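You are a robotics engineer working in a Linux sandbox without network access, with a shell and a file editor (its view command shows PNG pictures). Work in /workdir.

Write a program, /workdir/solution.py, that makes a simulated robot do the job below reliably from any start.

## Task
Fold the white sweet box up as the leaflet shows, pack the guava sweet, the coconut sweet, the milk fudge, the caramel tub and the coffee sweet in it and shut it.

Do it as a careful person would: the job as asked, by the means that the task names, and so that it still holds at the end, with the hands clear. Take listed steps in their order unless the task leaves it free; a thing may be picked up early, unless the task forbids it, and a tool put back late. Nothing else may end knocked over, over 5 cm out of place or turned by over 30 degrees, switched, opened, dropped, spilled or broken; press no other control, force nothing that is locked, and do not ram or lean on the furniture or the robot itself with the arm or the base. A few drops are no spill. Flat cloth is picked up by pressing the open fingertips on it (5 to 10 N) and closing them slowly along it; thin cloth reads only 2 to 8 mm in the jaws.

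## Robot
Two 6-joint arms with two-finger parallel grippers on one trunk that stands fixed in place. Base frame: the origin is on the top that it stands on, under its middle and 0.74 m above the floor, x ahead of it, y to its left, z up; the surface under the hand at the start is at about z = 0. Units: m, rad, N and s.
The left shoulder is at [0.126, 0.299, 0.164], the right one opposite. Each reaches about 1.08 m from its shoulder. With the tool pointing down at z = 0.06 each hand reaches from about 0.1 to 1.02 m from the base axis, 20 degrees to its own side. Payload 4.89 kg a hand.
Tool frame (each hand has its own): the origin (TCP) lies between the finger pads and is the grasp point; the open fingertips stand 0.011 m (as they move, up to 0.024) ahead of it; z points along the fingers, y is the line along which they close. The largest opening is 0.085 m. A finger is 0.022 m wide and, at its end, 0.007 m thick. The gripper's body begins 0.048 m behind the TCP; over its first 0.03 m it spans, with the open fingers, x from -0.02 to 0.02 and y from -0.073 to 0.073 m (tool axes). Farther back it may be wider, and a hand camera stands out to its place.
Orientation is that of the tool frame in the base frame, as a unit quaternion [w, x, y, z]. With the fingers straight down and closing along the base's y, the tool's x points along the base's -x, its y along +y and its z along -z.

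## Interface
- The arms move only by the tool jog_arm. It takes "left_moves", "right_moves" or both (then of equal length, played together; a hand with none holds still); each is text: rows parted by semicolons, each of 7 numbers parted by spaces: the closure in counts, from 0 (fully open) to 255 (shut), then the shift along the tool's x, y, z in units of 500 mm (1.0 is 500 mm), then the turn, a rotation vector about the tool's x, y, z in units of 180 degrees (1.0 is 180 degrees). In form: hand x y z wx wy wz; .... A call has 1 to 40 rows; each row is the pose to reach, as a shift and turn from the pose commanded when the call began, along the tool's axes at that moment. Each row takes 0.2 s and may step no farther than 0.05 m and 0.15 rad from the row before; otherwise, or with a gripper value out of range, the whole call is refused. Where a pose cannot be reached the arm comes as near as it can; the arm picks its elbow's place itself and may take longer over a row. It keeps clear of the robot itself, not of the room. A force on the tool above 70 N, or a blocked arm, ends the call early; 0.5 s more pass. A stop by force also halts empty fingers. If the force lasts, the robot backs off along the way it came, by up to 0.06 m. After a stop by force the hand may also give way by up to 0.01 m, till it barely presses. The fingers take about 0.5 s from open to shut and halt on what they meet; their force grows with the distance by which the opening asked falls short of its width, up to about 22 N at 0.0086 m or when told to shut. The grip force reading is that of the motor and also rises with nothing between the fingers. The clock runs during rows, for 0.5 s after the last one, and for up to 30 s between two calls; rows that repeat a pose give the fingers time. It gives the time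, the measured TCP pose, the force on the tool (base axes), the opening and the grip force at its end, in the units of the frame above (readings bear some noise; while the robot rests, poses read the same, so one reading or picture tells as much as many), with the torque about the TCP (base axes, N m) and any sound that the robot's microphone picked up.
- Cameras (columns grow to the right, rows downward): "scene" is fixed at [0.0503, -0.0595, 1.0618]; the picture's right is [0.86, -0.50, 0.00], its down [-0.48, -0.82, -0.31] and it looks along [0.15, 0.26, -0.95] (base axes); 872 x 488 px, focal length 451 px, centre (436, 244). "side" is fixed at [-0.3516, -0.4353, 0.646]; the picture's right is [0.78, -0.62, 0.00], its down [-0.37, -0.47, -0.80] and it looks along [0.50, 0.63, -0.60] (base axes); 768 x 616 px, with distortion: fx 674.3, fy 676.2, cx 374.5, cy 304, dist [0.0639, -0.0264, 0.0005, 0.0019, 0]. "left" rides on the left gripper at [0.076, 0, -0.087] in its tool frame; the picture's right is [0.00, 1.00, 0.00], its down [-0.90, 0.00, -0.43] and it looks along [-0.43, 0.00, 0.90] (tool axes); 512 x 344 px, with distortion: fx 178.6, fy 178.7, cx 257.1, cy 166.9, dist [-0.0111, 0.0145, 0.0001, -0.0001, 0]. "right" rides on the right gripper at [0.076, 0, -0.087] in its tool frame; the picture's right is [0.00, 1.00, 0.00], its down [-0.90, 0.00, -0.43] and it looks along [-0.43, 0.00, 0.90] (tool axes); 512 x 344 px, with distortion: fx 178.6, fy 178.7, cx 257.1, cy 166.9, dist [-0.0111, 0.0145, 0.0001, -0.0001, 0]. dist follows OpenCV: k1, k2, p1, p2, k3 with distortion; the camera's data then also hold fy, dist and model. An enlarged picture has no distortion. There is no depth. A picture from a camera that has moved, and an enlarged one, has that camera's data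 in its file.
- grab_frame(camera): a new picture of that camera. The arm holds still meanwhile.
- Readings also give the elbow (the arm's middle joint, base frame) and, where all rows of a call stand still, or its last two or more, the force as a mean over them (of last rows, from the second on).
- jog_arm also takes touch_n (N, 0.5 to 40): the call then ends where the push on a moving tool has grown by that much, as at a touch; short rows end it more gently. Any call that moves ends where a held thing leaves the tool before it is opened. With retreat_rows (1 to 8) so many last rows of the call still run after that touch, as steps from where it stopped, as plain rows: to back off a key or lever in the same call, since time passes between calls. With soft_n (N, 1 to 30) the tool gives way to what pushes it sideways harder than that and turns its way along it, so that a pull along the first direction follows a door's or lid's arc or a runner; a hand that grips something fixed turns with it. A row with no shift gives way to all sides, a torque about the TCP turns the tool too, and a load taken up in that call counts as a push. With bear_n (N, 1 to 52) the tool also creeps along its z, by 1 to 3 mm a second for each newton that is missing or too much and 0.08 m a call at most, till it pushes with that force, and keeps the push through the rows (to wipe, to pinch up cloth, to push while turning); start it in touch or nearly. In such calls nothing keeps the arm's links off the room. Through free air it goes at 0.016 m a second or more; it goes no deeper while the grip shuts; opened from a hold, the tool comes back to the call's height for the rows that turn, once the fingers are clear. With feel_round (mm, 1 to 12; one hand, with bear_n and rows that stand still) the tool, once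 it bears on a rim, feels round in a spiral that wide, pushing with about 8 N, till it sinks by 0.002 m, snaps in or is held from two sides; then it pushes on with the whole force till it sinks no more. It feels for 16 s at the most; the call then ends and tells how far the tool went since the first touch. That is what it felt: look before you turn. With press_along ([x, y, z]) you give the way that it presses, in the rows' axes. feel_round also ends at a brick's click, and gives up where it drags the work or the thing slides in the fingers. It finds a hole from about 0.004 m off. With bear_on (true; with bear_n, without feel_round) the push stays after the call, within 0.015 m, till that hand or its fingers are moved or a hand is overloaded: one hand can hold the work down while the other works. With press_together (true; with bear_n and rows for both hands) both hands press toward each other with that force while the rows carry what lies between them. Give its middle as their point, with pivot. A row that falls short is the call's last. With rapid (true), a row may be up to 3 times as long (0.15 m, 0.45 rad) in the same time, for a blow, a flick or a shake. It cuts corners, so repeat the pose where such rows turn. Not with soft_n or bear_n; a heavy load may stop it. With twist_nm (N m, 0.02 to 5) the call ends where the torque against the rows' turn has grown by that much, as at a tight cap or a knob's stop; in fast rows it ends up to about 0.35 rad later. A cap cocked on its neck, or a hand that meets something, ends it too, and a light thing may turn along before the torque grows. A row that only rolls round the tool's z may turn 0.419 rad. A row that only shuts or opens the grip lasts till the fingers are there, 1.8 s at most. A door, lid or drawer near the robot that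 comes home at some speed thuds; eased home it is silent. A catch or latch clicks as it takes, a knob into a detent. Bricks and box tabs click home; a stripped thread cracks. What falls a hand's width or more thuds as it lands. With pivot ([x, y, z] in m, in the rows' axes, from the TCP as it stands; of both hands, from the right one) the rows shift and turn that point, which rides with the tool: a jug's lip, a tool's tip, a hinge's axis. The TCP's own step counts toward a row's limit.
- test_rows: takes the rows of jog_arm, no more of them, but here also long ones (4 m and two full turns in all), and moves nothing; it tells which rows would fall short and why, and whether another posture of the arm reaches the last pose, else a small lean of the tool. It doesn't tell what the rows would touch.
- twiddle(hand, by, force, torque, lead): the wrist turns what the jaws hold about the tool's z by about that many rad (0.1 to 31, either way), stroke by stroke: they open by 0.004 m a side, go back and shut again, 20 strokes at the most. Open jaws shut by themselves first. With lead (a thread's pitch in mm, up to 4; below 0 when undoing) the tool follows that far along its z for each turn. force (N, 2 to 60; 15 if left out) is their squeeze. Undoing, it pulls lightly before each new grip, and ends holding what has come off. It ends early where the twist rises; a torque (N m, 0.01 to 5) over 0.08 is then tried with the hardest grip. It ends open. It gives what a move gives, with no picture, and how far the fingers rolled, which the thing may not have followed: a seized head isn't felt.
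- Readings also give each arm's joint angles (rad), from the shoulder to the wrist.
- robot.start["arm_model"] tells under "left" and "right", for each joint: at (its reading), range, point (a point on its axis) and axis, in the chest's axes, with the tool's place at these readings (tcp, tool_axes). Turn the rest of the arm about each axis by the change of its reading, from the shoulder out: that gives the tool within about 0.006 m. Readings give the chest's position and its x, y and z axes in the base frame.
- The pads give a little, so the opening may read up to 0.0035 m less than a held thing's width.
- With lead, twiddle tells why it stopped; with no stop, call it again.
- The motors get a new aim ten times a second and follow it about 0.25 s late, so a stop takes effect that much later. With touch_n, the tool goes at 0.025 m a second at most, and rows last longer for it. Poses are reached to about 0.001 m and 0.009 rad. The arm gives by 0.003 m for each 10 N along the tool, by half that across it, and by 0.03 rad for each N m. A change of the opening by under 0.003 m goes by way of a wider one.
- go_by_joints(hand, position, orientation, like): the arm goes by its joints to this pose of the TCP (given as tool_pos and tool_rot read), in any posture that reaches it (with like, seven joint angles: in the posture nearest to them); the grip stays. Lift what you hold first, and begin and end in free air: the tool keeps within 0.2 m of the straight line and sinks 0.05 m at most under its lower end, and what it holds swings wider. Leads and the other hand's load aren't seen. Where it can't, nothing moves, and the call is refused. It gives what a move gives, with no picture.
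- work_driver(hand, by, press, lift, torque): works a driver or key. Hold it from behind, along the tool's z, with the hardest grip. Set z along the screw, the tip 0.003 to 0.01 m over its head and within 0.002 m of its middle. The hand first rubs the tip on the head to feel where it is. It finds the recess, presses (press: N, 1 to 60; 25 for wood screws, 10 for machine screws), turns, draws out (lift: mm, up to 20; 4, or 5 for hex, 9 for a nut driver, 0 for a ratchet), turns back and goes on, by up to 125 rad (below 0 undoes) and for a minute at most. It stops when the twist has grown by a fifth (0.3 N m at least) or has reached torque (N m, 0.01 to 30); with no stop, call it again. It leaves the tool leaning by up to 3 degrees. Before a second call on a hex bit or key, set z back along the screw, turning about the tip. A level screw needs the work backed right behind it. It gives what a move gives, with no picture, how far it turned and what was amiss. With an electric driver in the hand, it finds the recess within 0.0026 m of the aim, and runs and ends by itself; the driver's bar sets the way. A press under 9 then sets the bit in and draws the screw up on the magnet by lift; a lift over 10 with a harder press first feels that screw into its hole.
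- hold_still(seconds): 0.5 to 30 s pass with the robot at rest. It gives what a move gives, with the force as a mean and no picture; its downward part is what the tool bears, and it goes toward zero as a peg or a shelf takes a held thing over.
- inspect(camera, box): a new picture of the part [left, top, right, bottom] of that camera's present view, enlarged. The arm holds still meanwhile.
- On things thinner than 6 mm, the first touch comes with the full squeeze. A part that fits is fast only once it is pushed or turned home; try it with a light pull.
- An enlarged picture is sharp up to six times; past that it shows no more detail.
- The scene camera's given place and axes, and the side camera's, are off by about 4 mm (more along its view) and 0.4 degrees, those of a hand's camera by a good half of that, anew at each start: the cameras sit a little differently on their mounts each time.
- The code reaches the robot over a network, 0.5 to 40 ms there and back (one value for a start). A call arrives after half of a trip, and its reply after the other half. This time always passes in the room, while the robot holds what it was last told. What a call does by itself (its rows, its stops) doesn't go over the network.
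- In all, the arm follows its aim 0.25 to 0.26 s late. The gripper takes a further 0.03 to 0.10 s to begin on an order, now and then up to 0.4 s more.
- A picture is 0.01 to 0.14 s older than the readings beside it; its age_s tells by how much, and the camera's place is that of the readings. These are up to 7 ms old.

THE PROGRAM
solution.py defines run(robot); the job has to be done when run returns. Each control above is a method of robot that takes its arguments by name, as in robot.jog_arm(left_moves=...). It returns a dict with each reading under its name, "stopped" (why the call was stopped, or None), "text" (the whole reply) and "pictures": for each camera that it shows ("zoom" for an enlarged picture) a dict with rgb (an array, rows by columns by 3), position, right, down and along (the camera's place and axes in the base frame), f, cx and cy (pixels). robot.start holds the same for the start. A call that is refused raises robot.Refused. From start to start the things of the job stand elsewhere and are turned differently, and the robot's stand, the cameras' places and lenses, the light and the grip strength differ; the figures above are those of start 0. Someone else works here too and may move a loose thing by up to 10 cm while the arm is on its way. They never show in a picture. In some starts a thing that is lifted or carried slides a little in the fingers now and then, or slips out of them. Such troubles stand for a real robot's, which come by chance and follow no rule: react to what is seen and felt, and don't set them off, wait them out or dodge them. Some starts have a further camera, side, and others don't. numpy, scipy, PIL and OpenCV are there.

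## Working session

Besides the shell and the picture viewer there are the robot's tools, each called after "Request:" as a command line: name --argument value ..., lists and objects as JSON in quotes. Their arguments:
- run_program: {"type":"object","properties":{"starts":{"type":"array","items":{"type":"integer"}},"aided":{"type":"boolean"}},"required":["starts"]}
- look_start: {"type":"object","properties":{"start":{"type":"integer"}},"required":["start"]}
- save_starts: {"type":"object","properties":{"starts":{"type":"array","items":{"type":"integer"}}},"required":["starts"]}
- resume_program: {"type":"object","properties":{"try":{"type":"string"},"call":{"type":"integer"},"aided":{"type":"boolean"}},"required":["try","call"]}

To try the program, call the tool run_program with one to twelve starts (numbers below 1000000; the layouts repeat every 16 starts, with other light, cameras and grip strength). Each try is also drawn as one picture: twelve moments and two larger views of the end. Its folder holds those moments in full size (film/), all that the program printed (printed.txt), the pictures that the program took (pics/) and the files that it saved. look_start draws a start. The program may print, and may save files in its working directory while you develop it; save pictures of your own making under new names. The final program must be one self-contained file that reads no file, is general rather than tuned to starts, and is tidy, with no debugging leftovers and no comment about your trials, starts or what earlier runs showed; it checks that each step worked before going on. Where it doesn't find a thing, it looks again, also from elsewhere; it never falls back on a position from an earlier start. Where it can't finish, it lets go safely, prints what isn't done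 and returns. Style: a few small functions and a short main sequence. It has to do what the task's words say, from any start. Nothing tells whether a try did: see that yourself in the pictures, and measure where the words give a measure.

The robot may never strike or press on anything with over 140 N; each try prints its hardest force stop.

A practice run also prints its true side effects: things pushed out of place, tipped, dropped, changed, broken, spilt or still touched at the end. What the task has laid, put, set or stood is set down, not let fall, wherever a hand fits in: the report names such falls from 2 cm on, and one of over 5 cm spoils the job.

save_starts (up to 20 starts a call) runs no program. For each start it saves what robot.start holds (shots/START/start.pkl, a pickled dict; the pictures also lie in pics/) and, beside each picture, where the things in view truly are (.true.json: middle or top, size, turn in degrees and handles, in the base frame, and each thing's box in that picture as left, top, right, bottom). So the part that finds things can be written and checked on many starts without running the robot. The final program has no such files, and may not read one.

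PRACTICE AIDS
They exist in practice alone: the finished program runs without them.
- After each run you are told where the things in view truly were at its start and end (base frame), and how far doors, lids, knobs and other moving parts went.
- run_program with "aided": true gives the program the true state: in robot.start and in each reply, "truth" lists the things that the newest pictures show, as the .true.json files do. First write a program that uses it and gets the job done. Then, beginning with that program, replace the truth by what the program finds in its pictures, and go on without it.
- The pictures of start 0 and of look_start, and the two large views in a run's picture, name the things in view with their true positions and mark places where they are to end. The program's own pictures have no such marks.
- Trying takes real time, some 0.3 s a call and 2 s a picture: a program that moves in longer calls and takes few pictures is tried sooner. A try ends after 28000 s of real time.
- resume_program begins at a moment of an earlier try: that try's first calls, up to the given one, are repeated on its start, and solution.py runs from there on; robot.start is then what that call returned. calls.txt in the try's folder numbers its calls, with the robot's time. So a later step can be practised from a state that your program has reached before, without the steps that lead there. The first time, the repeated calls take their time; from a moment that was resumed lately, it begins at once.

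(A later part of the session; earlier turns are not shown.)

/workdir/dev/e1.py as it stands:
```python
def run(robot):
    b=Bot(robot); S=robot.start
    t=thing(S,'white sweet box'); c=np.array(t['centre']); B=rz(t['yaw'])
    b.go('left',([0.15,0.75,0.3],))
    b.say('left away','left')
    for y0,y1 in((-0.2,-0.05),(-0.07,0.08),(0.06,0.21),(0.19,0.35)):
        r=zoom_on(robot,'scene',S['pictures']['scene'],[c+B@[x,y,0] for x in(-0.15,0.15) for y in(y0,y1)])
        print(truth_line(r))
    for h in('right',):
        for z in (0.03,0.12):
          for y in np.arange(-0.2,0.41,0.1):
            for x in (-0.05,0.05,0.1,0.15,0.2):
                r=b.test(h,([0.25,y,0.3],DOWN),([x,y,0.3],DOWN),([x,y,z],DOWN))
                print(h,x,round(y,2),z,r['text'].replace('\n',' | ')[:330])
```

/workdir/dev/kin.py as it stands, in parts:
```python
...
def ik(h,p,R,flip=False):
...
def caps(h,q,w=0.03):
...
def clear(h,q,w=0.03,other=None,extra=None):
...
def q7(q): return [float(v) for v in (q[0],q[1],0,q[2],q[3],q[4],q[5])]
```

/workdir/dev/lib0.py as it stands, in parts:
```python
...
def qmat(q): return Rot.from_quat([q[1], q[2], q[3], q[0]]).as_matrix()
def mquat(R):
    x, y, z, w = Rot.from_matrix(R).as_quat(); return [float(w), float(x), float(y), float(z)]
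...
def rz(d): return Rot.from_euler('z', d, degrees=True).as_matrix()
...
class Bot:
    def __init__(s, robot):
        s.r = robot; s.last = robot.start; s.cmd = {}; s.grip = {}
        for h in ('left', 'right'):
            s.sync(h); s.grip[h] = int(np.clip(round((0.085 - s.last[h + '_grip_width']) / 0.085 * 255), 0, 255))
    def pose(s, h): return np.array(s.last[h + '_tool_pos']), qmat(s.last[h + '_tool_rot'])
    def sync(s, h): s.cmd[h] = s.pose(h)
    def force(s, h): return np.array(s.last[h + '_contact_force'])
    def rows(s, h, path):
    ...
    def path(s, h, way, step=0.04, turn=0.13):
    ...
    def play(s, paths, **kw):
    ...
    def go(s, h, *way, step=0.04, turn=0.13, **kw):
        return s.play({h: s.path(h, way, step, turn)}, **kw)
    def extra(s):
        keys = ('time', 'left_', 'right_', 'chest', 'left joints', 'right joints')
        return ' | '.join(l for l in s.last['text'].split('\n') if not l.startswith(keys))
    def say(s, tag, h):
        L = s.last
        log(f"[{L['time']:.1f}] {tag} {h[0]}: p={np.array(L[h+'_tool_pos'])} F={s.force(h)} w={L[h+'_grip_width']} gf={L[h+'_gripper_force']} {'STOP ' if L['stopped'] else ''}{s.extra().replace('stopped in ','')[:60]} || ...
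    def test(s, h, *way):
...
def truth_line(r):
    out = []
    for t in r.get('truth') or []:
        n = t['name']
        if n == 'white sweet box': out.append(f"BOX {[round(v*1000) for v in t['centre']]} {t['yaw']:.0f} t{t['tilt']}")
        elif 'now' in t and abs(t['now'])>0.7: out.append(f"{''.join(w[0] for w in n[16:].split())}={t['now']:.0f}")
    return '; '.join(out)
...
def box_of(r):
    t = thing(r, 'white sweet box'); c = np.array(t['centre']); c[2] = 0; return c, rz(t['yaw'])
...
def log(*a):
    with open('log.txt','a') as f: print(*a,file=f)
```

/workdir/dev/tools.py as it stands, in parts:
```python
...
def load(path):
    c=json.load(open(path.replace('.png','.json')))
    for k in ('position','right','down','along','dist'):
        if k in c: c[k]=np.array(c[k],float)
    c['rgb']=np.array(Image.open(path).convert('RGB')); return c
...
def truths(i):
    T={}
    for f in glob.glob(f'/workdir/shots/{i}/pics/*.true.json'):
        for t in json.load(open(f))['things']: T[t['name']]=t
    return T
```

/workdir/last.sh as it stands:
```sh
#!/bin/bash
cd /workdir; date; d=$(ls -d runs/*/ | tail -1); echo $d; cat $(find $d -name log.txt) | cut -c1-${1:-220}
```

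```bash
cd /workdir/dev; cat > k1.py <<'E'
from kin import *
import itertools
def blade(u,lean,side,roll=0,mode='x'):
    # closed blade; u = push direction (horizontal); lean: tool leans back from the push; side: leans sideways
    v=np.cross(Z,u)
    from scipy.spatial.transform import Rotation as Rot
    if mode=='x': x=-u
    elif mode=='X': x=u
    elif mode=='y': x=v
    else: x=-v
    z=-Z; R=np.column_stack([x,np.cross(z,x),z])
    return Rot.from_rotvec(u*np.radians(side)).as_matrix()@Rot.from_rotvec(-v*np.radians(lean)).as_matrix()@R
def best(h1,p1,u1,h2,p2,u2,sides=(0,),modes='xXyY'):
    o=[]
    for m1,s1 in itertools.product(modes,sides):
        R1=blade(u1,0,s1,mode=m1); q1=ik(h1,p1-R1[:,2]*0.024,R1); c1=clear(h1,q1,0)
        if c1[0]<0.0: o.append((c1[0]-1,c1[1]+'1')); continue
        C=caps(h1,q1,0)
        for m2,s2 in itertools.product(modes,sides):
            R2=blade(u2,0,s2,mode=m2); q2=ik(h2,p2-R2[:,2]*0.024,R2); c2=clear(h2,q2,0,other=C)
            c=min(c1,c2); o.append((round(c[0],3),c[1],m1,s1,m2,s2))
    return max(o,key=lambda t:t[0])
if __name__=='__main__':
  for yaw in (180,150,120,90,210):
    B=rz(yaw)
    for xc in (0.05,0.09):
      for yc in (0.2,0.15,0.1,0.0,-0.1,-0.15,-0.2):
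        c=np.array([xc,yc,0]); r=[]
        for hl,hr in (('right','left'),('left','right')):
            a=best(hl,c+B@[-0.141,0,0],B@[1,0,0],hr,c+B@[0.141,0,0],B@[-1,0,0],(-20,0,20))
            b=best(hl,c+B@[-0.075,0,0.035],B@[1,0,0],hr,c+B@[0.075,0,0.035],B@[-1,0,0],(-20,0,20))
            r.append((min(a[0],b[0]),hl,a,b))
        print(yaw,xc,yc,max(r,key=lambda t:t[0]))
E
python3 k1.py | sed 's/np.float64//g' | cut -c1-170
```

```text
180 0.05 0.2 ((0.041), 'right', ((0.076), 'cam/w1', 'y', -20, 'y', 20), ((0.041), 'w1/base', 'x', -20, 'x', 0))
180 0.05 0.15 ((0.074), 'right', ((0.076), 'cam/w1', 'y', -20, 'y', 0), ((0.074), 'w3/w3(o)', 'x', -20, 'x', 0))
180 0.05 0.1 ((0.047), 'right', ((0.063), 'w3/bracket', 'x', -20, 'y', 0), ((0.047), 'palm/w3(o)', 'x', -20, 'y', 0))
180 0.05 0.0 ((-0.006), 'right', ((0.005), 'palm/bracket', 'x', -20, 'y', -20), ((-0.006), 'f2/foot', 'x', -20, 'y', -20))
180 0.05 -0.1 ((0.047), 'left', ((0.063), 'w3/bracket', 'x', 0, 'Y', 0), ((0.047), 'palm/w3(o)', 'x', 20, 'Y', 0))
180 0.05 -0.15 ((0.074), 'left', ((0.076), 'cam/w1', 'y', 20, 'Y', 0), ((0.074), 'w3/w3(o)', 'x', 20, 'x', 0))
180 0.05 -0.2 ((0.041), 'left', ((0.076), 'cam/w1', 'y', 20, 'Y', -20), ((0.041), 'w1/base', 'x', 0, 'x', 0))
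180 0.09 0.2 ((0.048), 'right', ((0.069), 'w2/tube', 'x', -20, 'x', 20), ((0.048), 'w2/w2(o)', 'x', -20, 'x', 20))
180 0.09 0.15 ((0.07), 'right', ((0.07), 'w1/base', 'x', -20, 'x', 0), ((0.072), 'w1/base', 'x', -20, 'x', 0))
180 0.09 0.1 ((0.047), 'right', ((0.059), 'w2/tube', 'x', -20, 'y', 0), ((0.047), 'palm/w3(o)', 'x', -20, 'y', 0))
180 0.09 0.0 ((-0.012), 'right', ((0.005), 'palm/bracket', 'x', -20, 'y', -20), ((-0.012), 'f2/foot', 'x', -20, 'x', -20))
180 0.09 -0.1 ((0.047), 'left', ((0.059), 'w2/tube', 'x', 0, 'Y', 0), ((0.047), 'palm/w3(o)', 'x', 20, 'Y', 0))
180 0.09 -0.15 ((0.07), 'left', ((0.07), 'w1/base', 'x', 0, 'x', 0), ((0.072), 'w1/base', 'x', 20, 'x', 0))
180 0.09 -0.2 ((0.048), 'left', ((0.069), 'w2/tube', 'x', 20, 'x', -20), ((0.048), 'w2/w2(o)', 'x', 20, 'x', -20))
150 0.05 0.2 ((0.043), 'right', ((0.08), 'w1/base', 'x', 0, 'Y', 20), ((0.043), 'w2/tube', 'x', -20, 'x', 20))
150 0.05 0.15 ((0.048), 'right', ((0.087), 'palm/bracket', 'x', 0, 'Y', 20), ((0.048), 'w1/base', 'x', 0, 'x', 0))
150 0.05 0.1 ((0.05), 'right', ((0.073), 'palm/table', 'x', 0, 'x', 20), ((0.05), 'w1/w2(o)', 'x', 20, 'x', 0))
150 0.05 0.0 ((0.011), 'right', ((0.045), 'palm/foot', 'x', -20, 'y', -20), ((0.011), 'f1/foot', 'x', -20, 'x', -20))
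150 0.05 -0.1 ((0.024), 'left', ((0.024), 'palm/bracket', 'x', 0, 'y', 20), ((0.035), 'f2/foot', 'x', 20, 'Y', 20))
150 0.05 -0.15 ((0.052), 'left', ((0.067), 'palm/bracket', 'x', 20, 'Y', 20), ((0.052), 'palm/bracket', 'x', 20, 'x', 0))
150 0.05 -0.2 ((0.059), 'left', ((0.065), 'w1/w2(o)', 'x', 20, 'Y', 0), ((0.059), 'w1/w2(o)', 'x', 20, 'x', 0))
150 0.09 0.2 ((0.057), 'right', ((0.057), 'w1/base', 'x', -20, 'x', 20), ((0.061), 'w2/w2(o)', 'x', -20, 'x', 20))
150 0.09 0.15 ((0.062), 'right', ((0.09), 'palm/table', 'x', 0, 'Y', 20), ((0.062), 'w2/w2(o)', 'x', -20, 'x', 20))
150 0.09 0.1 ((0.06), 'right', ((0.06), 'w2/tube', 'x', -20, 'x', 20), ((0.065), 'w2/w2(o)', 'x', 20, 'x', 0))
150 0.09 0.0 ((0.018), 'right', ((0.04), 'w1/base', 'x', -20, 'y', -20), ((0.018), 'f1/foot', 'x', -20, 'y', -20))
150 0.09 -0.1 ((0.006), 'left', ((0.006), 'palm/bracket', 'x', 0, 'Y', 20), ((0.037), 'f2/foot', 'x', 0, 'x', 20))
150 0.09 -0.15 ((0.053), 'left', ((0.055), 'palm/bracket', 'x', 0, 'Y', 20), ((0.053), 'palm/bracket', 'x', 20, 'x', 0))
150 0.09 -0.2 ((0.061), 'left', ((0.079), 'palm/bracket', 'y', 20, 'Y', 0), ((0.061), 'w1/base', 'x', 20, 'x', 0))
120 0.05 0.2 ((0.004), 'right', ((0.004), 'w1/base', 'x', -20, 'X', 20), ((0.043), 'w1/base', 'x', 0, 'y', 20))
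120 0.05 0.15 ((0.035), 'right', ((0.035), 'w1/base', 'x', 20, 'x', 20), ((0.066), 'cam/shoulder', 'x', 20, 'x', 20))
120 0.05 0.1 ((0.054), 'right', ((0.064), 'palm/bracket', 'Y', 20, 'x', 20), ((0.054), 'palm/palm(o)', 'y', 20, 'x', 20))
120 0.05 0.0 ((0.035), 'right', ((0.071), 'palm/bracket', 'x', 0, 'x', 0), ((0.035), 'f1/foot', 'x', -20, 'x', -20))
120 0.05 -0.1 ((-0.007), 'right', ((-0.007), 'palm/bracket', 'x', 20, 'x', -20), ((0.007), 'f1/foot', 'x', 20, 'X', 0))
120 0.05 -0.15 ((-0.003), 'left', ((-0.003), 'palm/bracket', 'x', 20, 'x', 20), ((0.014), 'w1/w3(o)', 'x', 20, 'x', 20))
120 0.05 -0.2 ((0.015), 'left', ((0.027), 'w1/w2(o)', 'Y', 20, 'X', 20), ((0.015), 'w1/w3(o)', 'x', 20, 'x', 20))
120 0.09 0.2 ((-0.043), 'left', ((-0.043), 'w3/base(o)', 'x', -20, 'X', -20), ((-0.032), 'w3/shoulder(o)', 'x', 20, 'X', 0))
120 0.09 0.15 ((0.009), 'right', ((0.009), 'w1/base', 'x', -20, 'x', 20), ((0.054), 'palm/palm(o)', 'x', 20, 'y', 20))
120 0.09 0.1 ((0.051), 'right', ((0.051), 'w1/base', 'x', -20, 'x', 20), ((0.065), 'palm/bracket', 'x', 20, 'x', 20))
120 0.09 0.0 ((0.054), 'right', ((0.07), 'palm/foot', 'x', 0, 'x', 0), ((0.054), 'knuck/bracket', 'x', -20, 'y', -20))
120 0.09 -0.1 ((-0.002), 'right', ((-0.002), 'palm/bracket', 'x', 0, 'y', -20), ((0.018), 'knuck/bracket', 'x', 0, 'x', -20))
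120 0.09 -0.15 ((-0.003), 'left', ((-0.003), 'palm/bracket', 'X', 20, 'x', 20), ((0.032), 'palm/cam(o)', 'X', 20, 'Y', 20))
120 0.09 -0.2 ((0.033), 'left', ((0.04), 'w1/w2(o)', 'Y', 20, 'X', 20), ((0.033), 'w1/base', 'x', 20, 'x', 20))
90 0.05 0.2 ((-0.046), 'left', ((-0.024), 'w3/base(o)', 'X', -20, 'X', -20), ((-0.046), 'w2/w1(o)', 'x', -20, 'x', -20))
90 0.05 0.15 ((-0.051), 'left', ((-0.051), 'w2/upper(o)', 'y', 20, 'X', 20), ((-0.05), 'w2/w1(o)', 'x', -20, 'x', -20))
90 0.05 0.1 ((0.0), 'right', ((0.0), 'w1/base', 'x', 0, 'y', -20), ((0.013), 'knuck/bracket', 'y', 20, 'x', -20))
90 0.05 0.0 ((0.056), 'right', ((0.074), 'palm/bracket', 'y', 20, 'y', -20), ((0.056), 'knuck/bracket', 'x', 0, 'x', -20))
90 0.05 -0.1 ((0.0), 'right', ((0.0), 'w1/base', 'Y', 20, 'x', -20), ((0.013), 'knuck/bracket', 'x', -20, 'y', -20))
90 0.05 -0.15 ((-0.05), 'left', ((-0.028), 'w2/tube', 'X', 20, 'X', 20), ((-0.05), 'w1/w2(o)', 'x', 20, 'x', 20))
90 0.05 -0.2 ((-0.046), 'left', ((-0.024), 'base/w3(o)', 'X', 20, 'x', 20), ((-0.046), 'w1/w2(o)', 'x', 20, 'x', 20))
90 0.09 0.2 ((-0.025), 'left', ((-0.023), 'w2/w1(o)', 'x', -20, 'x', -20), ((-0.025), 'w2/w1(o)', 'x', -20, 'x', -20))
90 0.09 0.15 ((-0.024), 'right', ((-0.024), 'w3/shoulder', 'x', 20, 'x', -20), ((0.034), 'palm/shoulder', 'x', 0, 'y', -20))
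90 0.09 0.1 ((0.015), 'right', ((0.015), 'w1/base', 'x', 0, 'y', -20), ((0.047), 'w3/palm(o)', 'y', 20, 'x', 0))
90 0.09 0.0 ((0.057), 'right', ((0.09), 'palm/table', 'Y', 20, 'y', -20), ((0.057), 'palm/bracket', 'x', 0, 'x', -20))
90 0.09 -0.1 ((0.015), 'right', ((0.015), 'w1/base', 'Y', 20, 'x', -20), ((0.047), 'palm/w3(o)', 'x', 0, 'y', -20))
90 0.09 -0.15 ((-0.033), 'left', ((-0.023), 'fore/w2(o)', 'x', 20, 'x', 20), ((-0.033), 'w1/w2(o)', 'x', 20, 'x', 20))
90 0.09 -0.2 ((-0.025), 'left', ((-0.023), 'w1/w2(o)', 'x', 20, 'x', 20), ((-0.025), 'w1/w2(o)', 'x', 20, 'x', 20))
210 0.05 0.2 ((0.059), 'right', ((0.065), 'w1/w2(o)', 'x', -20, 'y', 0), ((0.059), 'w1/w2(o)', 'x', -20, 'x', 0))
210 0.05 0.15 ((0.052), 'right', ((0.067), 'palm/bracket', 'x', -20, 'y', -20), ((0.052), 'palm/bracket', 'x', -20, 'x', 0))
210 0.05 0.1 ((0.024), 'right', ((0.024), 'palm/bracket', 'x', -20, 'y', -20), ((0.035), 'f1/foot', 'x', -20, 'y', -20))
210 0.05 0.0 ((0.011), 'left', ((0.045), 'palm/foot', 'x', -20, 'Y', 20), ((0.011), 'f2/foot', 'x', -20, 'x', 20))
210 0.05 -0.1 ((0.05), 'left', ((0.073), 'palm/table', 'x', -20, 'x', -20), ((0.05), 'w1/w2(o)', 'x', -20, 'x', 0))
210 0.05 -0.15 ((0.048), 'left', ((0.087), 'palm/bracket', 'x', 0, 'y', -20), ((0.048), 'w1/base', 'x', -20, 'x', 0))
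210 0.05 -0.2 ((0.043), 'left', ((0.08), 'w1/base', 'x', 0, 'y', -20), ((0.043), 'w2/tube', 'x', 20, 'x', -20))
210 0.09 0.2 ((0.061), 'right', ((0.079), 'palm/bracket', 'y', -20, 'y', 0), ((0.061), 'w1/base', 'x', -20, 'x', 0))
210 0.09 0.15 ((0.053), 'right', ((0.055), 'palm/bracket', 'x', -20, 'y', -20), ((0.053), 'palm/bracket', 'x', -20, 'x', 0))
210 0.09 0.1 ((0.006), 'right', ((0.006), 'palm/bracket', 'x', -20, 'y', -20), ((0.037), 'f1/foot', 'x', -20, 'x', -20))
210 0.09 0.0 ((0.018), 'left', ((0.04), 'w1/base', 'x', -20, 'Y', 20), ((0.018), 'f2/foot', 'x', -20, 'Y', 20))
210 0.09 -0.1 ((0.06), 'left', ((0.06), 'w2/tube', 'x', -20, 'x', -20), ((0.065), 'w2/w2(o)', 'x', -20, 'x', 0))
210 0.09 -0.15 ((0.062), 'left', ((0.09), 'palm/table', 'x', 0, 'y', -20), ((0.062), 'w2/w2(o)', 'x', 20, 'x', -20))
210 0.09 -0.2 ((0.057), 'left', ((0.057), 'w1/base', 'x', -20, 'x', -20), ((0.061), 'w2/w2(o)', 'x', 20, 'x', -20))
```

```bash
cd /workdir/dev; cat > mock.py <<'E'
"""kinematic stand-in for the robot: reports rows with little clearance"""
import sys, pickle, importlib.util, traceback
sys.path.insert(0,'/workdir/dev')
import kin
from tools import *
class Mock:
    class Refused(Exception): pass
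    def __init__(s,i,lim=0.03):
        s.start=pickle.load(open(f'/workdir/shots/{i}/start.pkl','rb')); s.truth=list(truths(i).values()); s.start['truth']=s.truth
        s.P={h:(np.array(s.start[h+'_tool_pos']),qmat(s.start[h+'_tool_rot'])) for h in ('left','right')}
        s.w={h:0.085 for h in s.P}; s.q={h:kin.ik(h,*s.P[h]) for h in s.P}; s.t=0; s.lim=lim; s.mock=True; s.n=0; s.worst=[]
    def reply(s):
        r=dict(time=s.t,stopped=None,text='',truth=s.truth,pictures=s.start['pictures'])
        for h in s.P:
            r.update({h+'_tool_pos':list(s.P[h][0].round(4)),h+'_tool_rot':mquat(s.P[h][1]),h+'_contact_force':[0,0,0],h+'_torque':[0,0,0],h+'_grip_width':round(s.w[h],4),h+'_gripper_force':0,h+'_joint angles':kin.q7(s.q[h])})
        return r
    def jog_arm(s,left_moves=None,right_moves=None,**kw):
        rows={h:np.array([[float(v) for v in r.split()] for r in m.split(';')]) for h,m in (('left',left_moves),('right',right_moves)) if m}
        P0=dict(s.P); worst=(9,); s.n+=1
        n=len(next(iter(rows.values()))); assert n<=40
        for i in range(n):
            for h,r in rows.items():
                p=P0[h][0]+P0[h][1]@r[i,1:4]*0.5; R=P0[h][1]@Rot.from_rotvec(r[i,4:]*np.pi).as_matrix()
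                k=3 if kw.get('rapid') else 1
                rv=Rot.from_matrix(s.P[h][1].T@R).as_rotvec()
                assert np.linalg.norm(p-s.P[h][0])<=0.05*k and np.linalg.norm(rv)<=(0.419 if np.linalg.norm(rv[:2])<1e-3 else 0.15*k),'step'
                s.P[h]=(p,R); s.w[h]=0.085*(1-r[i,0]/255); q=kin.ik(h,p,R)
                if q is None: worst=min(worst,(-1,'noik',h,i,tuple(p.round(3))))
                else:
                    if np.abs(q-s.q[h]).max()>1.5: worst=min(worst,(-0.6,'jump J%d'%(np.abs(q-s.q[h]).argmax()+1),h,i,tuple(p.round(3))))
                    s.q[h]=q
            for h in rows:
                o='left' if h=='right' else 'right'
                c=kin.clear(h,s.q[h],s.w[h],other=kin.caps(o,s.q[o],s.w[o])); worst=min(worst,(round(float(c[0]),3),c[1],h,i,tuple(s.P[h][0].round(3))))
        s.t+=0.2*n+0.5
        if worst[0]<s.lim:
            fr=[f'{f.name}:{f.lineno}' for f in traceback.extract_stack() if 'solution' in f.filename or 'sol_' in f.filename]
            print('TIGHT',s.n,str(worst).replace('np.float64',''),fr[:3]); s.worst.append(worst)
        return s.reply()
    def hold_still(s,seconds): s.t+=seconds; return s.reply()
    def grab_frame(s,camera): return s.reply()
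    def inspect(s,camera,box): return s.reply()
if __name__=='__main__':
    import os; os.chdir('/tmp')
    spec=importlib.util.spec_from_file_location('sol','/workdir/solution.py'); m=importlib.util.module_from_spec(spec); spec.loader.exec_module(m)
    for i in sys.argv[1:]:
        r=Mock(int(i)); m.run(r); print('start',i,'time',round(r.t),'calls',r.n)
E
python3 - <<'E'
s=open('lib0.py').read()
s=s.replace("if not l.startswith(keys))","if not l.startswith(keys) and 'stops so far' not in l)")
s+='''
def blade(u, lean=0, side=0, mode='x'):
    v = np.cross(Z, u); x = {'x': -u, 'X': u, 'y': v, 'Y': -v}[mode]; R = np.column_stack([x, np.cross(-Z, x), -Z])
    return Rot.from_rotvec(u * np.radians(side)).as_matrix() @ Rot.from_rotvec(-v * np.radians(lean)).as_matrix() @ R
def both(b, L, R, step=0.04, turn=0.13, **kw):
    return b.play({'left': b.path('left', L, step, turn), 'right': b.path('right', R, step, turn)}, **kw)
def say2(b, tag):
    L = b.last; f = lambda h: f"{np.round(np.array(L[h+'_tool_pos'])*1000,1)} F{np.round(b.force(h),1)}"
    log(f"[{L['time']:.1f}] {tag} L{f('left')} R{f('right')} {'STOP ' if L['stopped'] else ''}{b.extra()[:70]} | {truth_line(L)}")
'''
open('lib0.py','w').write(s)
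E
cat > e11.py <<'E'
def run(robot):
    b=Bot(robot); c,B=box_of(b.last)
    U={'left':B@[-1,0,0],'right':B@[1,0,0]}   # push directions
    RR={'left':blade(U['left'],-3,0),'right':blade(U['right'],-3,-20,'X')}
    def P(h,r,z):
        R=RR[h]; return c+B@[0,0.015,0]-U[h]*(0.0915+r+0.011)+Z*z-R[:,2]*0.024,R,255
    b.go('left',([0.3,0.22,0.25],None,255),([0.1,0.14,0.22],),P('left',0.057,0.15),P('left',0.057,0.012))
    b.go('right',([0.3,0.05,0.25],RR['right'],255),P('right',0.057,0.15),P('right',0.057,0.012)); say2(b,'over')
    z0={}
    for h in U:
        b.go(h,P(h,0.057,-0.005),touch_n=2); z0[h]=b.pose(h)[0][2]-P(h,0,0)[0][2]; say2(b,'table')
    log(z0)
    def mv(tag,*rz_,**kw):
        both(b,[P('left',r,z+z0['left']) for r,z in rz_],[P('right',r,z+z0['right']) for r,z in rz_],**kw); say2(b,tag)
    mv('free',(0.055,0.0004),(0.055,0.0004))
    robot.grab_frame(camera='scene')
    for r in (0.050,0.048,0.046): mv(f'r{r}',(r,0.0004),(r,0.0004),(r,0.0004))
    L=0.049; pre=0.003
    def arc(t): t=np.radians(t); return (L*np.cos(t)-pre,L*np.sin(t)*0.97+0.0004)
    for t in (4,8,14,20,28,36,45): mv(f'th{t}',arc(t),arc(t),arc(t))
    robot.grab_frame(camera='right')
    mv('rel',(0.056,0.034),(0.056,0.034),(0.056,0.034))
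    mv('down',(0.056,0.005))
    def face(t,zt):
        t=np.radians(t)
        return (L*np.cos(t)+0.0015*np.sin(t) if t<np.pi/2 else (zt-0.0015)/np.tan(t)+0.0015/np.sin(t)),zt
    for top in (60,75,90,105,120,130):
        mv('in',face(min(top,60),0.01),face(min(top,60),0.03)); 
        mv(f'top{top}',*[face(t,0.03) for t in np.linspace(60,top,4)],face(top,0.03),face(top,0.03),face(top,0.03))
        mv('back',*[face(top-15,0.03)]*4)
        mv('off',(0.056,0.03),(0.056,0.01),(0.056,0.01),(0.056,0.01))
    b.last=robot.hold_still(seconds=5); say2(b,'later')
    robot.grab_frame(camera='scene')
E
cat lib0.py e11.py > ../solution.py; python3 mock.py 12
```

```text
TIGHT 35 (0.026, 'cam/w3(o)', 'right', 3, ((0.172), (0.154), (0.047))) ['run:132', 'mv:117', 'both:100']
TIGHT 39 (0.013, 'cam/w3(o)', 'right', 3, ((0.165), (0.154), (0.047))) ['run:132', 'mv:117', 'both:100']
start 12 time 61 calls 41
```

```bash
cd /workdir/dev; sed -i "s/blade(U\['right'\],-3,-20,'X')/blade(U['right'],-3,-20,'x')/" e11.py; sed -i "s/b.go('right',(\[0.3,0.05,0.25\],RR\['right'\],255)/b.go('right',([0.35,0.0,0.28],rz(90)@DOWN,255),([0.3,0.05,0.25],RR['right'],255)/" e11.py; cat lib0.py e11.py > ../solution.py; python3 mock.py 12;  sed -i "s/rz(90)@DOWN,255/rz(-90)@DOWN,255/" e11.py; cat lib0.py e11.py > ../solution.py; python3 mock.py 12
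```

```text
start 12 time 66 calls 41
TIGHT 2 (-0.6, 'jump J6', 'right', 20, ((0.319), (0.031), (0.262))) ['run:111', 'go:52', 'play:43']
start 12 time 66 calls 41
```

```bash
cd /workdir/dev; sed -i "s/rz(-90)@DOWN,255/rz(90)@DOWN,255/" e11.py; cat lib0.py e11.py > ../solution.py
```

```text
(no output)
```

Request:
run_program --starts '[12]' --aided true

```text
start 12: the program ran to its end; ended at 70 s after 45 calls; force stops 1, the hardest at 70 N; side effects: none; picture: runs/014_start12/film.png
truly, at the start (base frame, m): white sweet box middle [0.085, 0.176, 0.002], turned -179.0 degrees; guava sweet middle [0.299, 0.297, 0.018], turned -86.0 degrees; white sweet box inside top [0.085, 0.175, 0.003], turned -179.0 degrees; coconut sweet middle [0.299, 0.207, 0.018], turned -90.0 degrees; milk fudge middle [0.298, 0.117, 0.018], turned -96.0 degrees; caramel tub middle [0.298, 0.027, 0.018], turned -90.0 degrees; coffee sweet middle [0.298, -0.063, 0.018], turned -87.0 degrees; sweet box leaflet middle [0.513, 0.045, 0.133], turned -73.0 degrees; yellow face cloth middle [0.356, 0.613, 0.02], its own corners [[0.258, 0.627, 0.003], [0.335, 0.555, 0.003], [0.529, 0.632, 0.003], [0.325, 0.723, 0.005]], 34% lying open; sweets board middle [0.298, 0.117, 0.005], turned -90.0 degrees; white sweet box left front ear middle [0.2, 0.288, 0.002], turned to -0.0 degrees (shut 90.0, open 0.0); white sweet box left back ear middle [0.203, 0.07, 0.002], turned to 0.0 degrees (shut 90.0, open 0.0); white sweet box left lid wing middle [0.195, -0.037, 0.002], turned to 0.0 degrees (shut 90.0, open 0.0)
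truly, at the end (base frame, m): white sweet box middle [0.025, 0.167, 0.002], turned -172.0 degrees; guava sweet middle [0.299, 0.297, 0.018], turned -86.0 degrees; white sweet box inside top [0.025, 0.165, 0.003], turned -172.0 degrees; coconut sweet middle [0.299, 0.207, 0.018], turned -90.0 degrees; milk fudge middle [0.298, 0.117, 0.018], turned -96.0 degrees; caramel tub middle [0.298, 0.027, 0.018], turned -90.0 degrees; coffee sweet middle [0.298, -0.063, 0.018], turned -87.0 degrees; white sweet box right side middle [-0.09, 0.151, 0.005], turned to 8.8 degrees (shut 90.0, open 0.0); sweets board middle [0.298, 0.117, 0.005], turned -90.0 degrees; white sweet box right front ear middle [-0.105, 0.26, 0.005], turned to -0.2 degrees (shut 90.0, open 0.0); white sweet box left side middle [0.132, 0.182, 0.019], turned to 46.3 degrees (shut 90.0, open 0.0); white sweet box right back ear middle [-0.075, 0.044, 0.005], turned to -0.5 degrees (shut 90.0, open 0.0); white sweet box left back ear middle [0.147, 0.075, 0.019], turned to -0.0 degrees (shut 90.0, open 0.0); white sweet box front wall middle [0.009, 0.275, 0.002], turned to -0.0 degrees (shut 90.0, open 0.0); white sweet box back wall middle [0.04, 0.059, 0.002], turned to -0.0 degrees (shut 90.0, open 0.0); white sweet box wall top middle [0.005, 0.302, 0.002], turned to -0.0 degrees (shut 90.0, open 0.0)
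truly, parts that move: white sweet box left front ear turns from 90 (shut) to 0 (open) degrees: -0 at the start, -0 to -0 on the way, -0 at the end; white sweet box left back ear turns from 90 (shut) to 0 (open) degrees: 0 at the start, 0 to 0 on the way, -0 at the end; white sweet box left lid wing turns from 90 (shut) to 0 (open) degrees: 0 at the start, 0 to 0.6 on the way, 0.6 at the end; white sweet box right side turns from 90 (shut) to 0 (open) degrees: 0 at the start, 0 to 26 on the way, 8.8 at the end; white sweet box right back ear turns from 90 (shut) to 0 (open) degrees: 0 at the start, -1 to 0 on the way, -0.5 at the end; white sweet box right front ear turns from 90 (shut) to 0 (open) degrees: -0 at the start, -0.2 to -0 on the way, -0.2 at the end; white sweet box back wall turns from 90 (shut) to 0 (open) degrees: -0 at the start, -1.4 to 1.1 on the way, -0 at the end; white sweet box front wall turns from 90 (shut) to 0 (open) degrees: -0 at the start, -0 to 0.1 on the way, -0 at the end
```

```bash
/workdir/last.sh 240
```

```text
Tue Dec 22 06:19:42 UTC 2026
runs/014_start12/
  SHORT left 0.004 
[12.6] over L[-72.8 162.1  35.3] F[-0.1  0.   0.7] R[242.7 156.3  34. ] F[-0.1  0.5 -0.2]  | BOX [85, 176, 2] -179 t0
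[13.8] table L[-72.7 162.3  24.6] F[-0.4  0.  -0.2] R[242.8 156.   34.2] F[ 1.4  1.  -0.7] STOP stopped in row 1 (left hand): the force on the tool passed its limit a | BOX [85, 176, 2] -179 t0
[15.1] table L[-72.7 162.4  24.6] F[0.7 0.2 0.2] R[243.1 156.   24.3] F[-0.3  0.2  1.2] STOP stopped in row 1 (right hand): the force on the tool changed by as muc | BOX [85, 176, 2] -179 t0
{'left': np.float64(0.0006328911658902286), 'right': np.float64(0.0017782846870142907)}
[16.1] free L[-71.4 157.9  24.5] F[0.3 1.4 1.9] R[241.5 156.3  24.4] F[ 0.2 -0.3  1.1]  | BOX [85, 176, 2] -179 t0
[17.3] r0.05 L[-65.6 158.9  24.7] F[0.3 0.  1.2] R[236.  155.4  24.4] F[0.8 0.5 0.3]  | BOX [85, 176, 2] -179 t0
[18.4] r0.048 L[-65.  158.6  25.3] F[-3.3  0.9  1.1] R[235.3 155.3  24.6] F[ 3.  -1.  -0.1]  | BOX [85, 176, 2] -179 t0
[19.6] r0.046 L[-64.  159.1  25.3] F[-10.9   1.1   1.1] R[235.5 155.3  25.4] F[10.4  0.4  0.6]  | BOX [85, 176, 2] -179 t0
[20.7] th4 L[-63.5 158.5  28.7] F[-9.1  0.   0.3] R[236.3 154.9  28.6] F[8.9 0.1 0.2]  | BOX [86, 176, 5] -179 t0
[21.9] th8 L[-64.4 158.4  31.7] F[-9.6 -0.8 -0.7] R[235.5 154.9  31.7] F[10.6 -0.3  0. ]  | BOX [85, 176, 8] -179 t0; rs=1; bw=-1
[23.0] th14 L[-63.7 158.4  36.8] F[-13.7  -0.3  -1.6] R[235.7 155.8  37.7] F[14.8  0.1  0.3]  | BOX [86, 176, 12] -179 t0; rs=2; ls=2; bw=-1
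[24.2] th20 L[-63.4 157.9  41.5] F[-15.6   0.   -0.9] R[235.5 154.5  41.6] F[15.7 -0.1 -1. ]  | BOX [86, 176, 13] -179 t1; rs=6; ls=6; bw=-1
[25.3] th28 L[-59.7 158.1  46.5] F[-12.4   0.5   0.2] R[231.1 154.4  48.7] F[11.4  0.   1.9]  | BOX [88, 175, 5] -179 t2; rs=13; ls=32
[26.5] th36 L[-56.9 158.   52.2] F[-14.1  -0.4   0.1] R[227.9 155.4  56. ] F[13.5 -0.6  4.6]  | BOX [90, 176, 8] -179 t4; rs=13; ls=43; bw=1
[27.6] th45 L[-51.4 157.8  58.2] F[-11.2   0.2   0.4] R[222.1 155.4  63.3] F[11.6 -0.1  9.1]  | BOX [91, 176, 6] -179 t3; rs=26; ls=55; rbe=-1
[28.8] rel L[-72.9 158.2  57.4] F[0.2 0.1 0.1] R[242.8 153.9  59. ] F[ 0.7  0.5 -0.6]  | BOX [85, 175, 2] -178 t0; rs=8; ls=24
[29.6] down L[-71.2 159.7  28.6] F[-0.2 -1.   0.9] R[240.7 152.9  29. ] F[-0.1  0.6  0.7]  | BOX [85, 175, 2] -178 t0; rs=8; ls=24
[30.5] in L[-41.8 159.5  54.5] F[-3.   0.2 -0.6] R[214.1 153.3  54.3] F[ 3.3 -0.2  0.2]  | BOX [106, 175, 15] -178 t2; ls=88; rs=16
[32.5] top60 L[-41.7 159.5  54.5] F[-3.9  0.5 -0.6] R[214.2 153.3  54.3] F[3.1 0.3 0.4]  | BOX [106, 176, 15] -178 t2; ls=88; rs=16
[33.8] back L[-50.3 160.   55.6] F[-1.3 -0.4 -0.5] R[221.8 152.7  53.9] F[ 1.2  0.1 -0.6]  | BOX [98, 176, 19] -178 t3; ls=69; rs=12
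[35.2] off L[-72.2 157.4  36.2] F[-0.4  0.2 -0.2] R[242.1 154.   34.1] F[-0.4 -0.5  0.9]  | BOX [94, 176, 2] -178 t0; ls=46; rs=9
[36.1] in L[-40.8 158.8  54.4] F[ 0.1  0.5 -0.1] R[213.1 157.1  54.1] F[-0.3 -0.3 -0.1]  | BOX [75, 174, 2] -176 t0; rs=9; ls=46
[38.1] top75 L[-30.5 158.6  54.5] F[ 0.2 -0.4 -0.5] R[201.2 155.   54. ] F[0.5 0.  0.6]  | BOX [63, 172, 2] -175 t0; ls=46; rs=9
[39.4] back L[-41.4 159.   54.4] F[-0.6  0.4  0.2] R[213.  154.8  53.9] F[ 0.4 -0.8 -0.4]  | BOX [63, 172, 2] -175 t0; rs=9; ls=46
[40.8] off L[-71.  156.4  34.6] F[ 0.4 -1.   0.7] R[244.2 155.9  34.7] F[0.2 0.1 0. ]  | BOX [63, 172, 2] -175 t0; rs=9; ls=46
[41.7] in L[-43.9 158.9  53.7] F[-0.5  0.3  0.1] R[214.  155.1  55.1] F[-0.6 -0.9 -1.1]  | BOX [63, 172, 2] -175 t0; rs=9; ls=46
[43.7] top90 L[-19.4 158.7  53.6] F[-0.9 -0.6  0.4] R[188.8 154.9  55.5] F[-0.6 -0.6  0.2]  | BOX [50, 171, 2] -174 t0; ls=46; rs=9
[45.0] back L[-32.5 158.6  54.3] F[ 0.4 -0.1  0.1] R[201.2 154.5  55.6] F[-0.4  0.4 -0.2]  | BOX [50, 171, 2] -174 t0; rs=9; ls=46
[46.6] off L[-72.6 156.1  35.8] F[-0.4 -1.1  0.3] R[241.5 155.8  35.8] F[-0.7  0.1 -0.5]  | BOX [50, 171, 2] -174 t0; rs=9; ls=46
[47.5] in L[-42.2 158.5  53.3] F[ 0. -1.  0.] R[211.7 153.8  53.8] F[-0.4  0.4 -0.6]  | BOX [50, 171, 2] -174 t0; rs=9; ls=46
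[49.5] top105 L[ -9.8 158.6  54. ] F[0.5 0.3 0.9] R[180.4 154.2  53.8] F[0.1 0.5 0. ]  | BOX [41, 169, 2] -173 t0; ls=46; rs=9
[50.8] back L[-17.5 160.4  52.9] F[ 0.2  0.1 -0.1] R[187.2 154.6  53.8] F[ 0.7  0.2 -0.6]  | BOX [41, 169, 2] -173 t0; ls=46; rs=9
[52.4] off L[-71.3 158.   33.5] F[ 0.3  0.  -0.4] R[242.5 155.3  35.6] F[-0.4  0.2  0.5]  | BOX [41, 169, 2] -173 t0; rs=9; ls=46
[53.3] in L[-41.2 159.7  53.6] F[-0.6  0.1  0.2] R[210.6 155.5  53.4] F[ 0.5  0.1 -0.2]  | BOX [41, 169, 2] -173 t0; rs=9; ls=46
[55.3] top120 L[ -1.5 159.5  53.8] F[ 0.3 -0.4 -0.6] R[171.7 153.6  52.8] F[-0.6 -1.2 -0.4]  | BOX [32, 168, 2] -173 t0; ls=46; rs=9
[56.6] back L[ -9.7 159.8  52.7] F[-0.1  0.   1.5] R[180.1 154.3  53.9] F[ 0.3  0.4 -0.2]  | BOX [32, 168, 2] -173 t0; ls=46; rs=9
[58.2] off L[-72.3 155.5  35.1] F[ 0.1 -0.8 -0.1] R[242.2 152.7  33.1] F[ 1.  -0.5  0.4]  | BOX [32, 168, 2] -173 t0; rs=9; ls=46
[59.1] in L[-41.7 157.5  53.5] F[0.  0.9 0.6] R[211.4 153.4  52.7] F[0.1 0.2 0.4]  | BOX [32, 168, 2] -173 t0; rs=9; ls=46
[61.1] top130 L[  7.1 157.8  54.4] F[-0.1 -0.4  0.8] R[164.  152.9  55. ] F[-0.2 -0.5  0.2]  | BOX [25, 167, 2] -172 t0; ls=46; rs=9
[62.4] back L[ -3.7 158.8  55.3] F[-0.4 -0.4  0. ] R[175.1 153.4  54.9] F[-0.3 -0.3  0.3]  | BOX [25, 167, 2] -172 t0; ls=46; rs=9
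[64.0] off L[-73.7 158.2  36.7] F[ 0.7  0.5 -0.9] R[243.5 155.4  35.2] F[-0.1  0.  -0.7]  | BOX [25, 167, 2] -172 t0; rs=9; ls=46
[69.5] later L[-73.7 158.3  36.7] F[-0.5  0.3  0.1] R[243.4 155.4  35.3] F[-0.2 -0.5  0. ]  | BOX [25, 167, 2] -172 t0; rs=9; ls=46
```

```bash
cd /workdir; cut -c1-130 runs/014_start12/calls.txt | head -24
```

```text
1 5.2 s jog_arm
2 12.6 s jog_arm
3 13.8 s jog_arm
4 15.1 s jog_arm
5 16.1 s jog_arm
6 16.1 s grab_frame
7 17.3 s jog_arm
8 18.4 s jog_arm
9 19.6 s jog_arm
10 20.7 s jog_arm
11 21.9 s jog_arm
12 23.0 s jog_arm
13 24.2 s jog_arm
14 25.3 s jog_arm
15 26.5 s jog_arm
16 27.6 s jog_arm
17 27.7 s grab_frame
18 28.8 s jog_arm
19 29.6 s jog_arm
20 30.5 s jog_arm
21 32.5 s jog_arm
22 33.8 s jog_arm
23 35.2 s jog_arm
24 36.1 s jog_arm
```

```bash
cd /workdir/dev; cat > e12.py <<'E'
def run(robot):
    b=Bot(robot); c,B=box_of(b.last)
    U={'left':B@[-1,0,0],'right':B@[1,0,0]}
    RR={'left':blade(U['left'],10,0),'right':blade(U['right'],0,-20,'x')}
    def P(h,r,z):
        R=RR[h]; return c+B@[0,0.0,0]-U[h]*(0.0915+r+0.011)+Z*z-R[:,2]*0.024,R,255
    b.go('left',P('left',0.057,0.03),P('left',-0.03,0.03),P('left',-0.03,0.008),P('left',-0.03,0.002),P('left',-0.03,-0.002)); b.say('hold','left')
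    L=0.049; h='right'; hinge=c+B@[-0.0915,0,0.0015]; ax=B@[0,1,0]
    def face(t):
        t=np.radians(t); s=0.040
        if t<np.radians(80): return L*np.cos(t)+0.0015*np.sin(t),max(0.002,s*np.sin(t)-0.008)
        return s*np.cos(t)+0.0015*np.sin(t),s*np.sin(t)+0.003-0.0015*np.cos(t)
    def rep(tag):
        p=b.pose(h)[0]; T=np.cross(p-hinge,b.force(h))+b.last[h+'_torque']
        log(f"[{b.last['time']:.1f}] {tag} F={b.force(h)} tau={-T@ax:.3f} {'STOP' if b.last['stopped'] else ''}{b.extra()[:50]} {truth_line(b.last)}")
    def to(a,t,tag):
        b.go(h,*[P(h,*face(x)) for x in np.linspace(a,t,2+int(abs(t-a)/15))],(None,),(None,),(None,),(None,)); rep(f'{tag}{t}')
    b.go(h,P(h,0.055,0.003)); a=20
    for t in (30,45,60,40,20,60,75,90,70,50,30,90,105,120,100,80,55,120,135,150,125,100,75,150,165,175,150,125,100,85):
        to(a,t,'to'); a=t
    b.last=robot.hold_still(seconds=10); rep('later')
    robot.grab_frame(camera='scene')
E
cat lib0.py e12.py > ../solution.py
```

```text
(no output)
```

Request:
resume_program --try "014_start12" --call 19 --aided true

```text
start 12: the program ran to its end; ended at 103 s after 34 calls; force stops 1, the hardest at 70 N; side effects: sweet box is still touched; picture: runs/015_start12/film.png
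truly, at the start (base frame, m): white sweet box middle [0.085, 0.176, 0.002], turned -179.0 degrees; guava sweet middle [0.299, 0.297, 0.018], turned -86.0 degrees; white sweet box inside top [0.085, 0.175, 0.003], turned -179.0 degrees; coconut sweet middle [0.299, 0.207, 0.018], turned -90.0 degrees; milk fudge middle [0.298, 0.117, 0.018], turned -96.0 degrees; caramel tub middle [0.298, 0.027, 0.018], turned -90.0 degrees; coffee sweet middle [0.298, -0.063, 0.018], turned -87.0 degrees; sweet box leaflet middle [0.513, 0.045, 0.133], turned -73.0 degrees; yellow face cloth middle [0.356, 0.613, 0.02], its own corners [[0.258, 0.627, 0.003], [0.335, 0.555, 0.003], [0.529, 0.632, 0.003], [0.325, 0.723, 0.005]], 34% lying open; sweets board middle [0.298, 0.117, 0.005], turned -90.0 degrees; white sweet box left front ear middle [0.2, 0.288, 0.002], turned to -0.0 degrees (shut 90.0, open 0.0); white sweet box left back ear middle [0.203, 0.07, 0.002], turned to 0.0 degrees (shut 90.0, open 0.0); white sweet box left lid wing middle [0.195, -0.037, 0.002], turned to 0.0 degrees (shut 90.0, open 0.0)
truly, at the end (base frame, m): white sweet box middle [0.085, 0.174, 0.002], turned -178.0 degrees; guava sweet middle [0.299, 0.297, 0.018], turned -86.0 degrees; white sweet box inside top [0.085, 0.173, 0.003], turned -178.0 degrees; coconut sweet middle [0.299, 0.207, 0.018], turned -90.0 degrees; milk fudge middle [0.298, 0.117, 0.018], turned -96.0 degrees; caramel tub middle [0.298, 0.027, 0.018], turned -90.0 degrees; coffee sweet middle [0.298, -0.063, 0.018], turned -87.0 degrees; white sweet box left side middle [0.176, 0.177, 0.026], turned to 89.8 degrees (shut 90.0, open 0.0); white sweet box right side middle [-0.031, 0.171, 0.005], turned to 7.5 degrees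 (shut 90.0, open 0.0); white sweet box left back ear middle [0.196, 0.075, 0.026], turned to -37.2 degrees (shut 90.0, open 0.0); white sweet box right back ear middle [-0.028, 0.063, 0.005], turned to -0.1 degrees (shut 90.0, open 0.0); white sweet box left front ear middle [0.191, 0.281, 0.026], turned to -37.2 degrees (shut 90.0, open 0.0); white sweet box right front ear middle [-0.034, 0.281, 0.005], turned to -0.1 degrees (shut 90.0, open 0.0); sweets board middle [0.298, 0.117, 0.005], turned -90.0 degrees; white sweet box back wall middle [0.088, 0.066, 0.002], turned to 0.1 degrees (shut 90.0, open 0.0); white sweet box front wall middle [0.082, 0.283, 0.002], turned to 0.2 degrees (shut 90.0, open 0.0)
truly, parts that move: white sweet box left front ear turns from 90 (shut) to 0 (open) degrees: -0 at the start, -76.1 to -0 on the way, -37.2 at the end; white sweet box left back ear turns from 90 (shut) to 0 (open) degrees: 0 at the start, -76.1 to 0 on the way, -37.2 at the end; white sweet box left lid wing turns from 90 (shut) to 0 (open) degrees: 0 at the start, 0 to 0.6 on the way, 0.6 at the end; white sweet box right side turns from 90 (shut) to 0 (open) degrees: 0 at the start, 0 to 26 on the way, 7.5 at the end; white sweet box right back ear turns from 90 (shut) to 0 (open) degrees: 0 at the start, -1 to 0 on the way, -0.1 at the end; white sweet box right front ear turns from 90 (shut) to 0 (open) degrees: -0 at the start, -0.1 to -0 on the way, -0.1 at the end; white sweet box back wall turns from 90 (shut) to 0 (open) degrees: -0 at the start, -1.4 to 1.1 on the way, 0.1 at the end; white sweet box front wall turns from 90 (shut) to 0 (open) degrees: -0 at the start, -0 to 0.5 on the way, 0.2 at the end
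```

```bash
/workdir/last.sh 240
```

```text
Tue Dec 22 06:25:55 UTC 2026
runs/015_start12/
[31.8] hold l: p=[0.007  0.1695 0.0279] F=[-0.7  3.2 22.3] w=0.0 gf=13.8  || BOX [85, 175, 2] -178 t0; rs=8; ls=24
[34.3] to30 F=[ 0.7 -0.4  0.2] tau=0.032  BOX [85, 175, 2] -178 t0; ls=24; rs=8
[36.2] to45 F=[ 5.7 -0.8  1.7] tau=0.104  BOX [85, 175, 2] -178 t0; ls=35; rs=8
[38.2] to60 F=[7.  0.8 2.8] tau=0.160  BOX [85, 175, 2] -178 t0; ls=52; rs=8
[40.1] to40 F=[ 1.7  0.5 -0.5] tau=0.094  BOX [84, 175, 2] -178 t0; ls=34; rs=8
[42.1] to20 F=[ 0.  -0.6  0. ] tau=0.009  BOX [85, 175, 2] -178 t0; ls=26; rs=8
[44.2] to60 F=[6.3 0.5 3.3] tau=0.158  BOX [84, 175, 2] -178 t0; ls=54; rs=8
[46.2] to75 F=[4.2 1.7 1.3] tau=0.168  BOX [84, 175, 2] -178 t0; ls=69; rs=8
[48.1] to90 F=[ 3.  -1.8 -0.8] tau=0.184  BOX [84, 175, 6] -178 t3; ls=81; rs=8; bw=1
  SHORT right 0.0046 
[50.1] to70 F=[ 2.1 -0.1 -0.9] tau=0.105  BOX [84, 175, 2] -178 t0; ls=66; rs=8
[52.0] to50 F=[ 0.4  0.5 -0.1] tau=0.033  BOX [84, 175, 2] -178 t0; ls=47; rs=8
[54.0] to30 F=[-0.5  0.1  0.3] tau=-0.063  BOX [84, 175, 2] -178 t0; ls=41; rs=8
[56.5] to90 F=[ 2.8  0.  -0.3] tau=0.173  BOX [84, 175, 6] -178 t3; ls=83; rs=8; bw=1
[58.5] to105 F=[ 4.9  1.2 -0.2] tau=0.217  BOX [84, 175, 6] -178 t3; ls=99; rs=8; bw=1
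[60.5] to120 F=[3.  0.3 0.1] tau=0.093  BOX [84, 175, 4] -178 t1; ls=114; rs=8
[62.4] to100 F=[ 1.8 -0.5  0. ] tau=0.085  BOX [84, 175, 2] -178 t0; ls=96; rs=8
  SHORT right 0.004 
[64.4] to80 F=[ 0.7  0.2 -0.5] tau=0.035  BOX [84, 175, 2] -178 t0; ls=79; rs=8
[66.3] to55 F=[-0.9  0.7 -0.7] tau=-0.023  BOX [84, 175, 2] -178 t0; ls=59; rs=8
[68.9] to120 F=[3.  1.1 1.6] tau=0.145  BOX [84, 175, 2] -178 t0; ls=115; rs=8
[70.8] to135 F=[ 2.  -0.5  1.8] tau=0.138  BOX [84, 174, 2] -178 t0; ls=130; rs=8
[72.8] to150 F=[2.5 1.8 7.4] tau=0.281  BOX [84, 174, 1] -178 t0; ls=140; rs=8; lbe=-11; lfe=-11
[74.7] to125 F=[ 0.9 -0.3  0.2] tau=0.014  BOX [84, 174, 2] -178 t0; ls=120; rs=8; lbe=-1; lfe=-1
[76.7] to100 F=[1.3 1.4 0.2] tau=0.097  BOX [84, 174, 2] -178 t0; ls=96; rs=8; lbe=-1; lfe=-1
[78.6] to75 F=[-0.1 -0.3  0.1] tau=0.002  BOX [84, 174, 2] -178 t0; ls=76; rs=8; lbe=-1; lfe=-1
[81.4] to150 F=[ 3.3 -0.8  7.3] tau=0.304  BOX [84, 174, 1] -178 t0; ls=140; rs=8; lbe=-11; lfe=-11
[83.3] to165 F=[ 4.1 -0.3 15.3] tau=0.636  BOX [84, 174, 1] -178 t0; ls=151; rs=8; lbe=-42; lfe=-42
[85.1] to175 F=[ 1.  -0.5 17.8] tau=0.679  BOX [84, 174, 1] -178 t0; ls=160; rs=8; lbe=-76; lfe=-76
  SHORT right 0.0045 
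[87.0] to150 F=[-0.1 -1.2  2. ] tau=0.105  BOX [84, 174, 2] -178 t0; ls=145; rs=8; lbe=-37; lfe=-37
  SHORT right 0.0047 
[89.0] to125 F=[ 0.8 -1.5  0.8] tau=0.061  BOX [84, 174, 2] -178 t0; ls=120; rs=8; lbe=-37; lfe=-37
  SHORT right 0.0045 
[90.9] to100 F=[ 0.6 -0.2 -0.2] tau=0.038  BOX [84, 174, 2] -178 t0; ls=96; rs=8; lbe=-37; lfe=-37
[92.9] to85 F=[-0.7  0.  -0.6] tau=-0.064  BOX [84, 174, 2] -178 t0; ls=90; rs=8; lbe=-37; lfe=-37
[103.4] later F=[ 0.3  0.1 -0.7] tau=0.053  BOX [85, 174, 2] -178 t0; ls=90; rs=8; lbe=-37; lfe=-37
```

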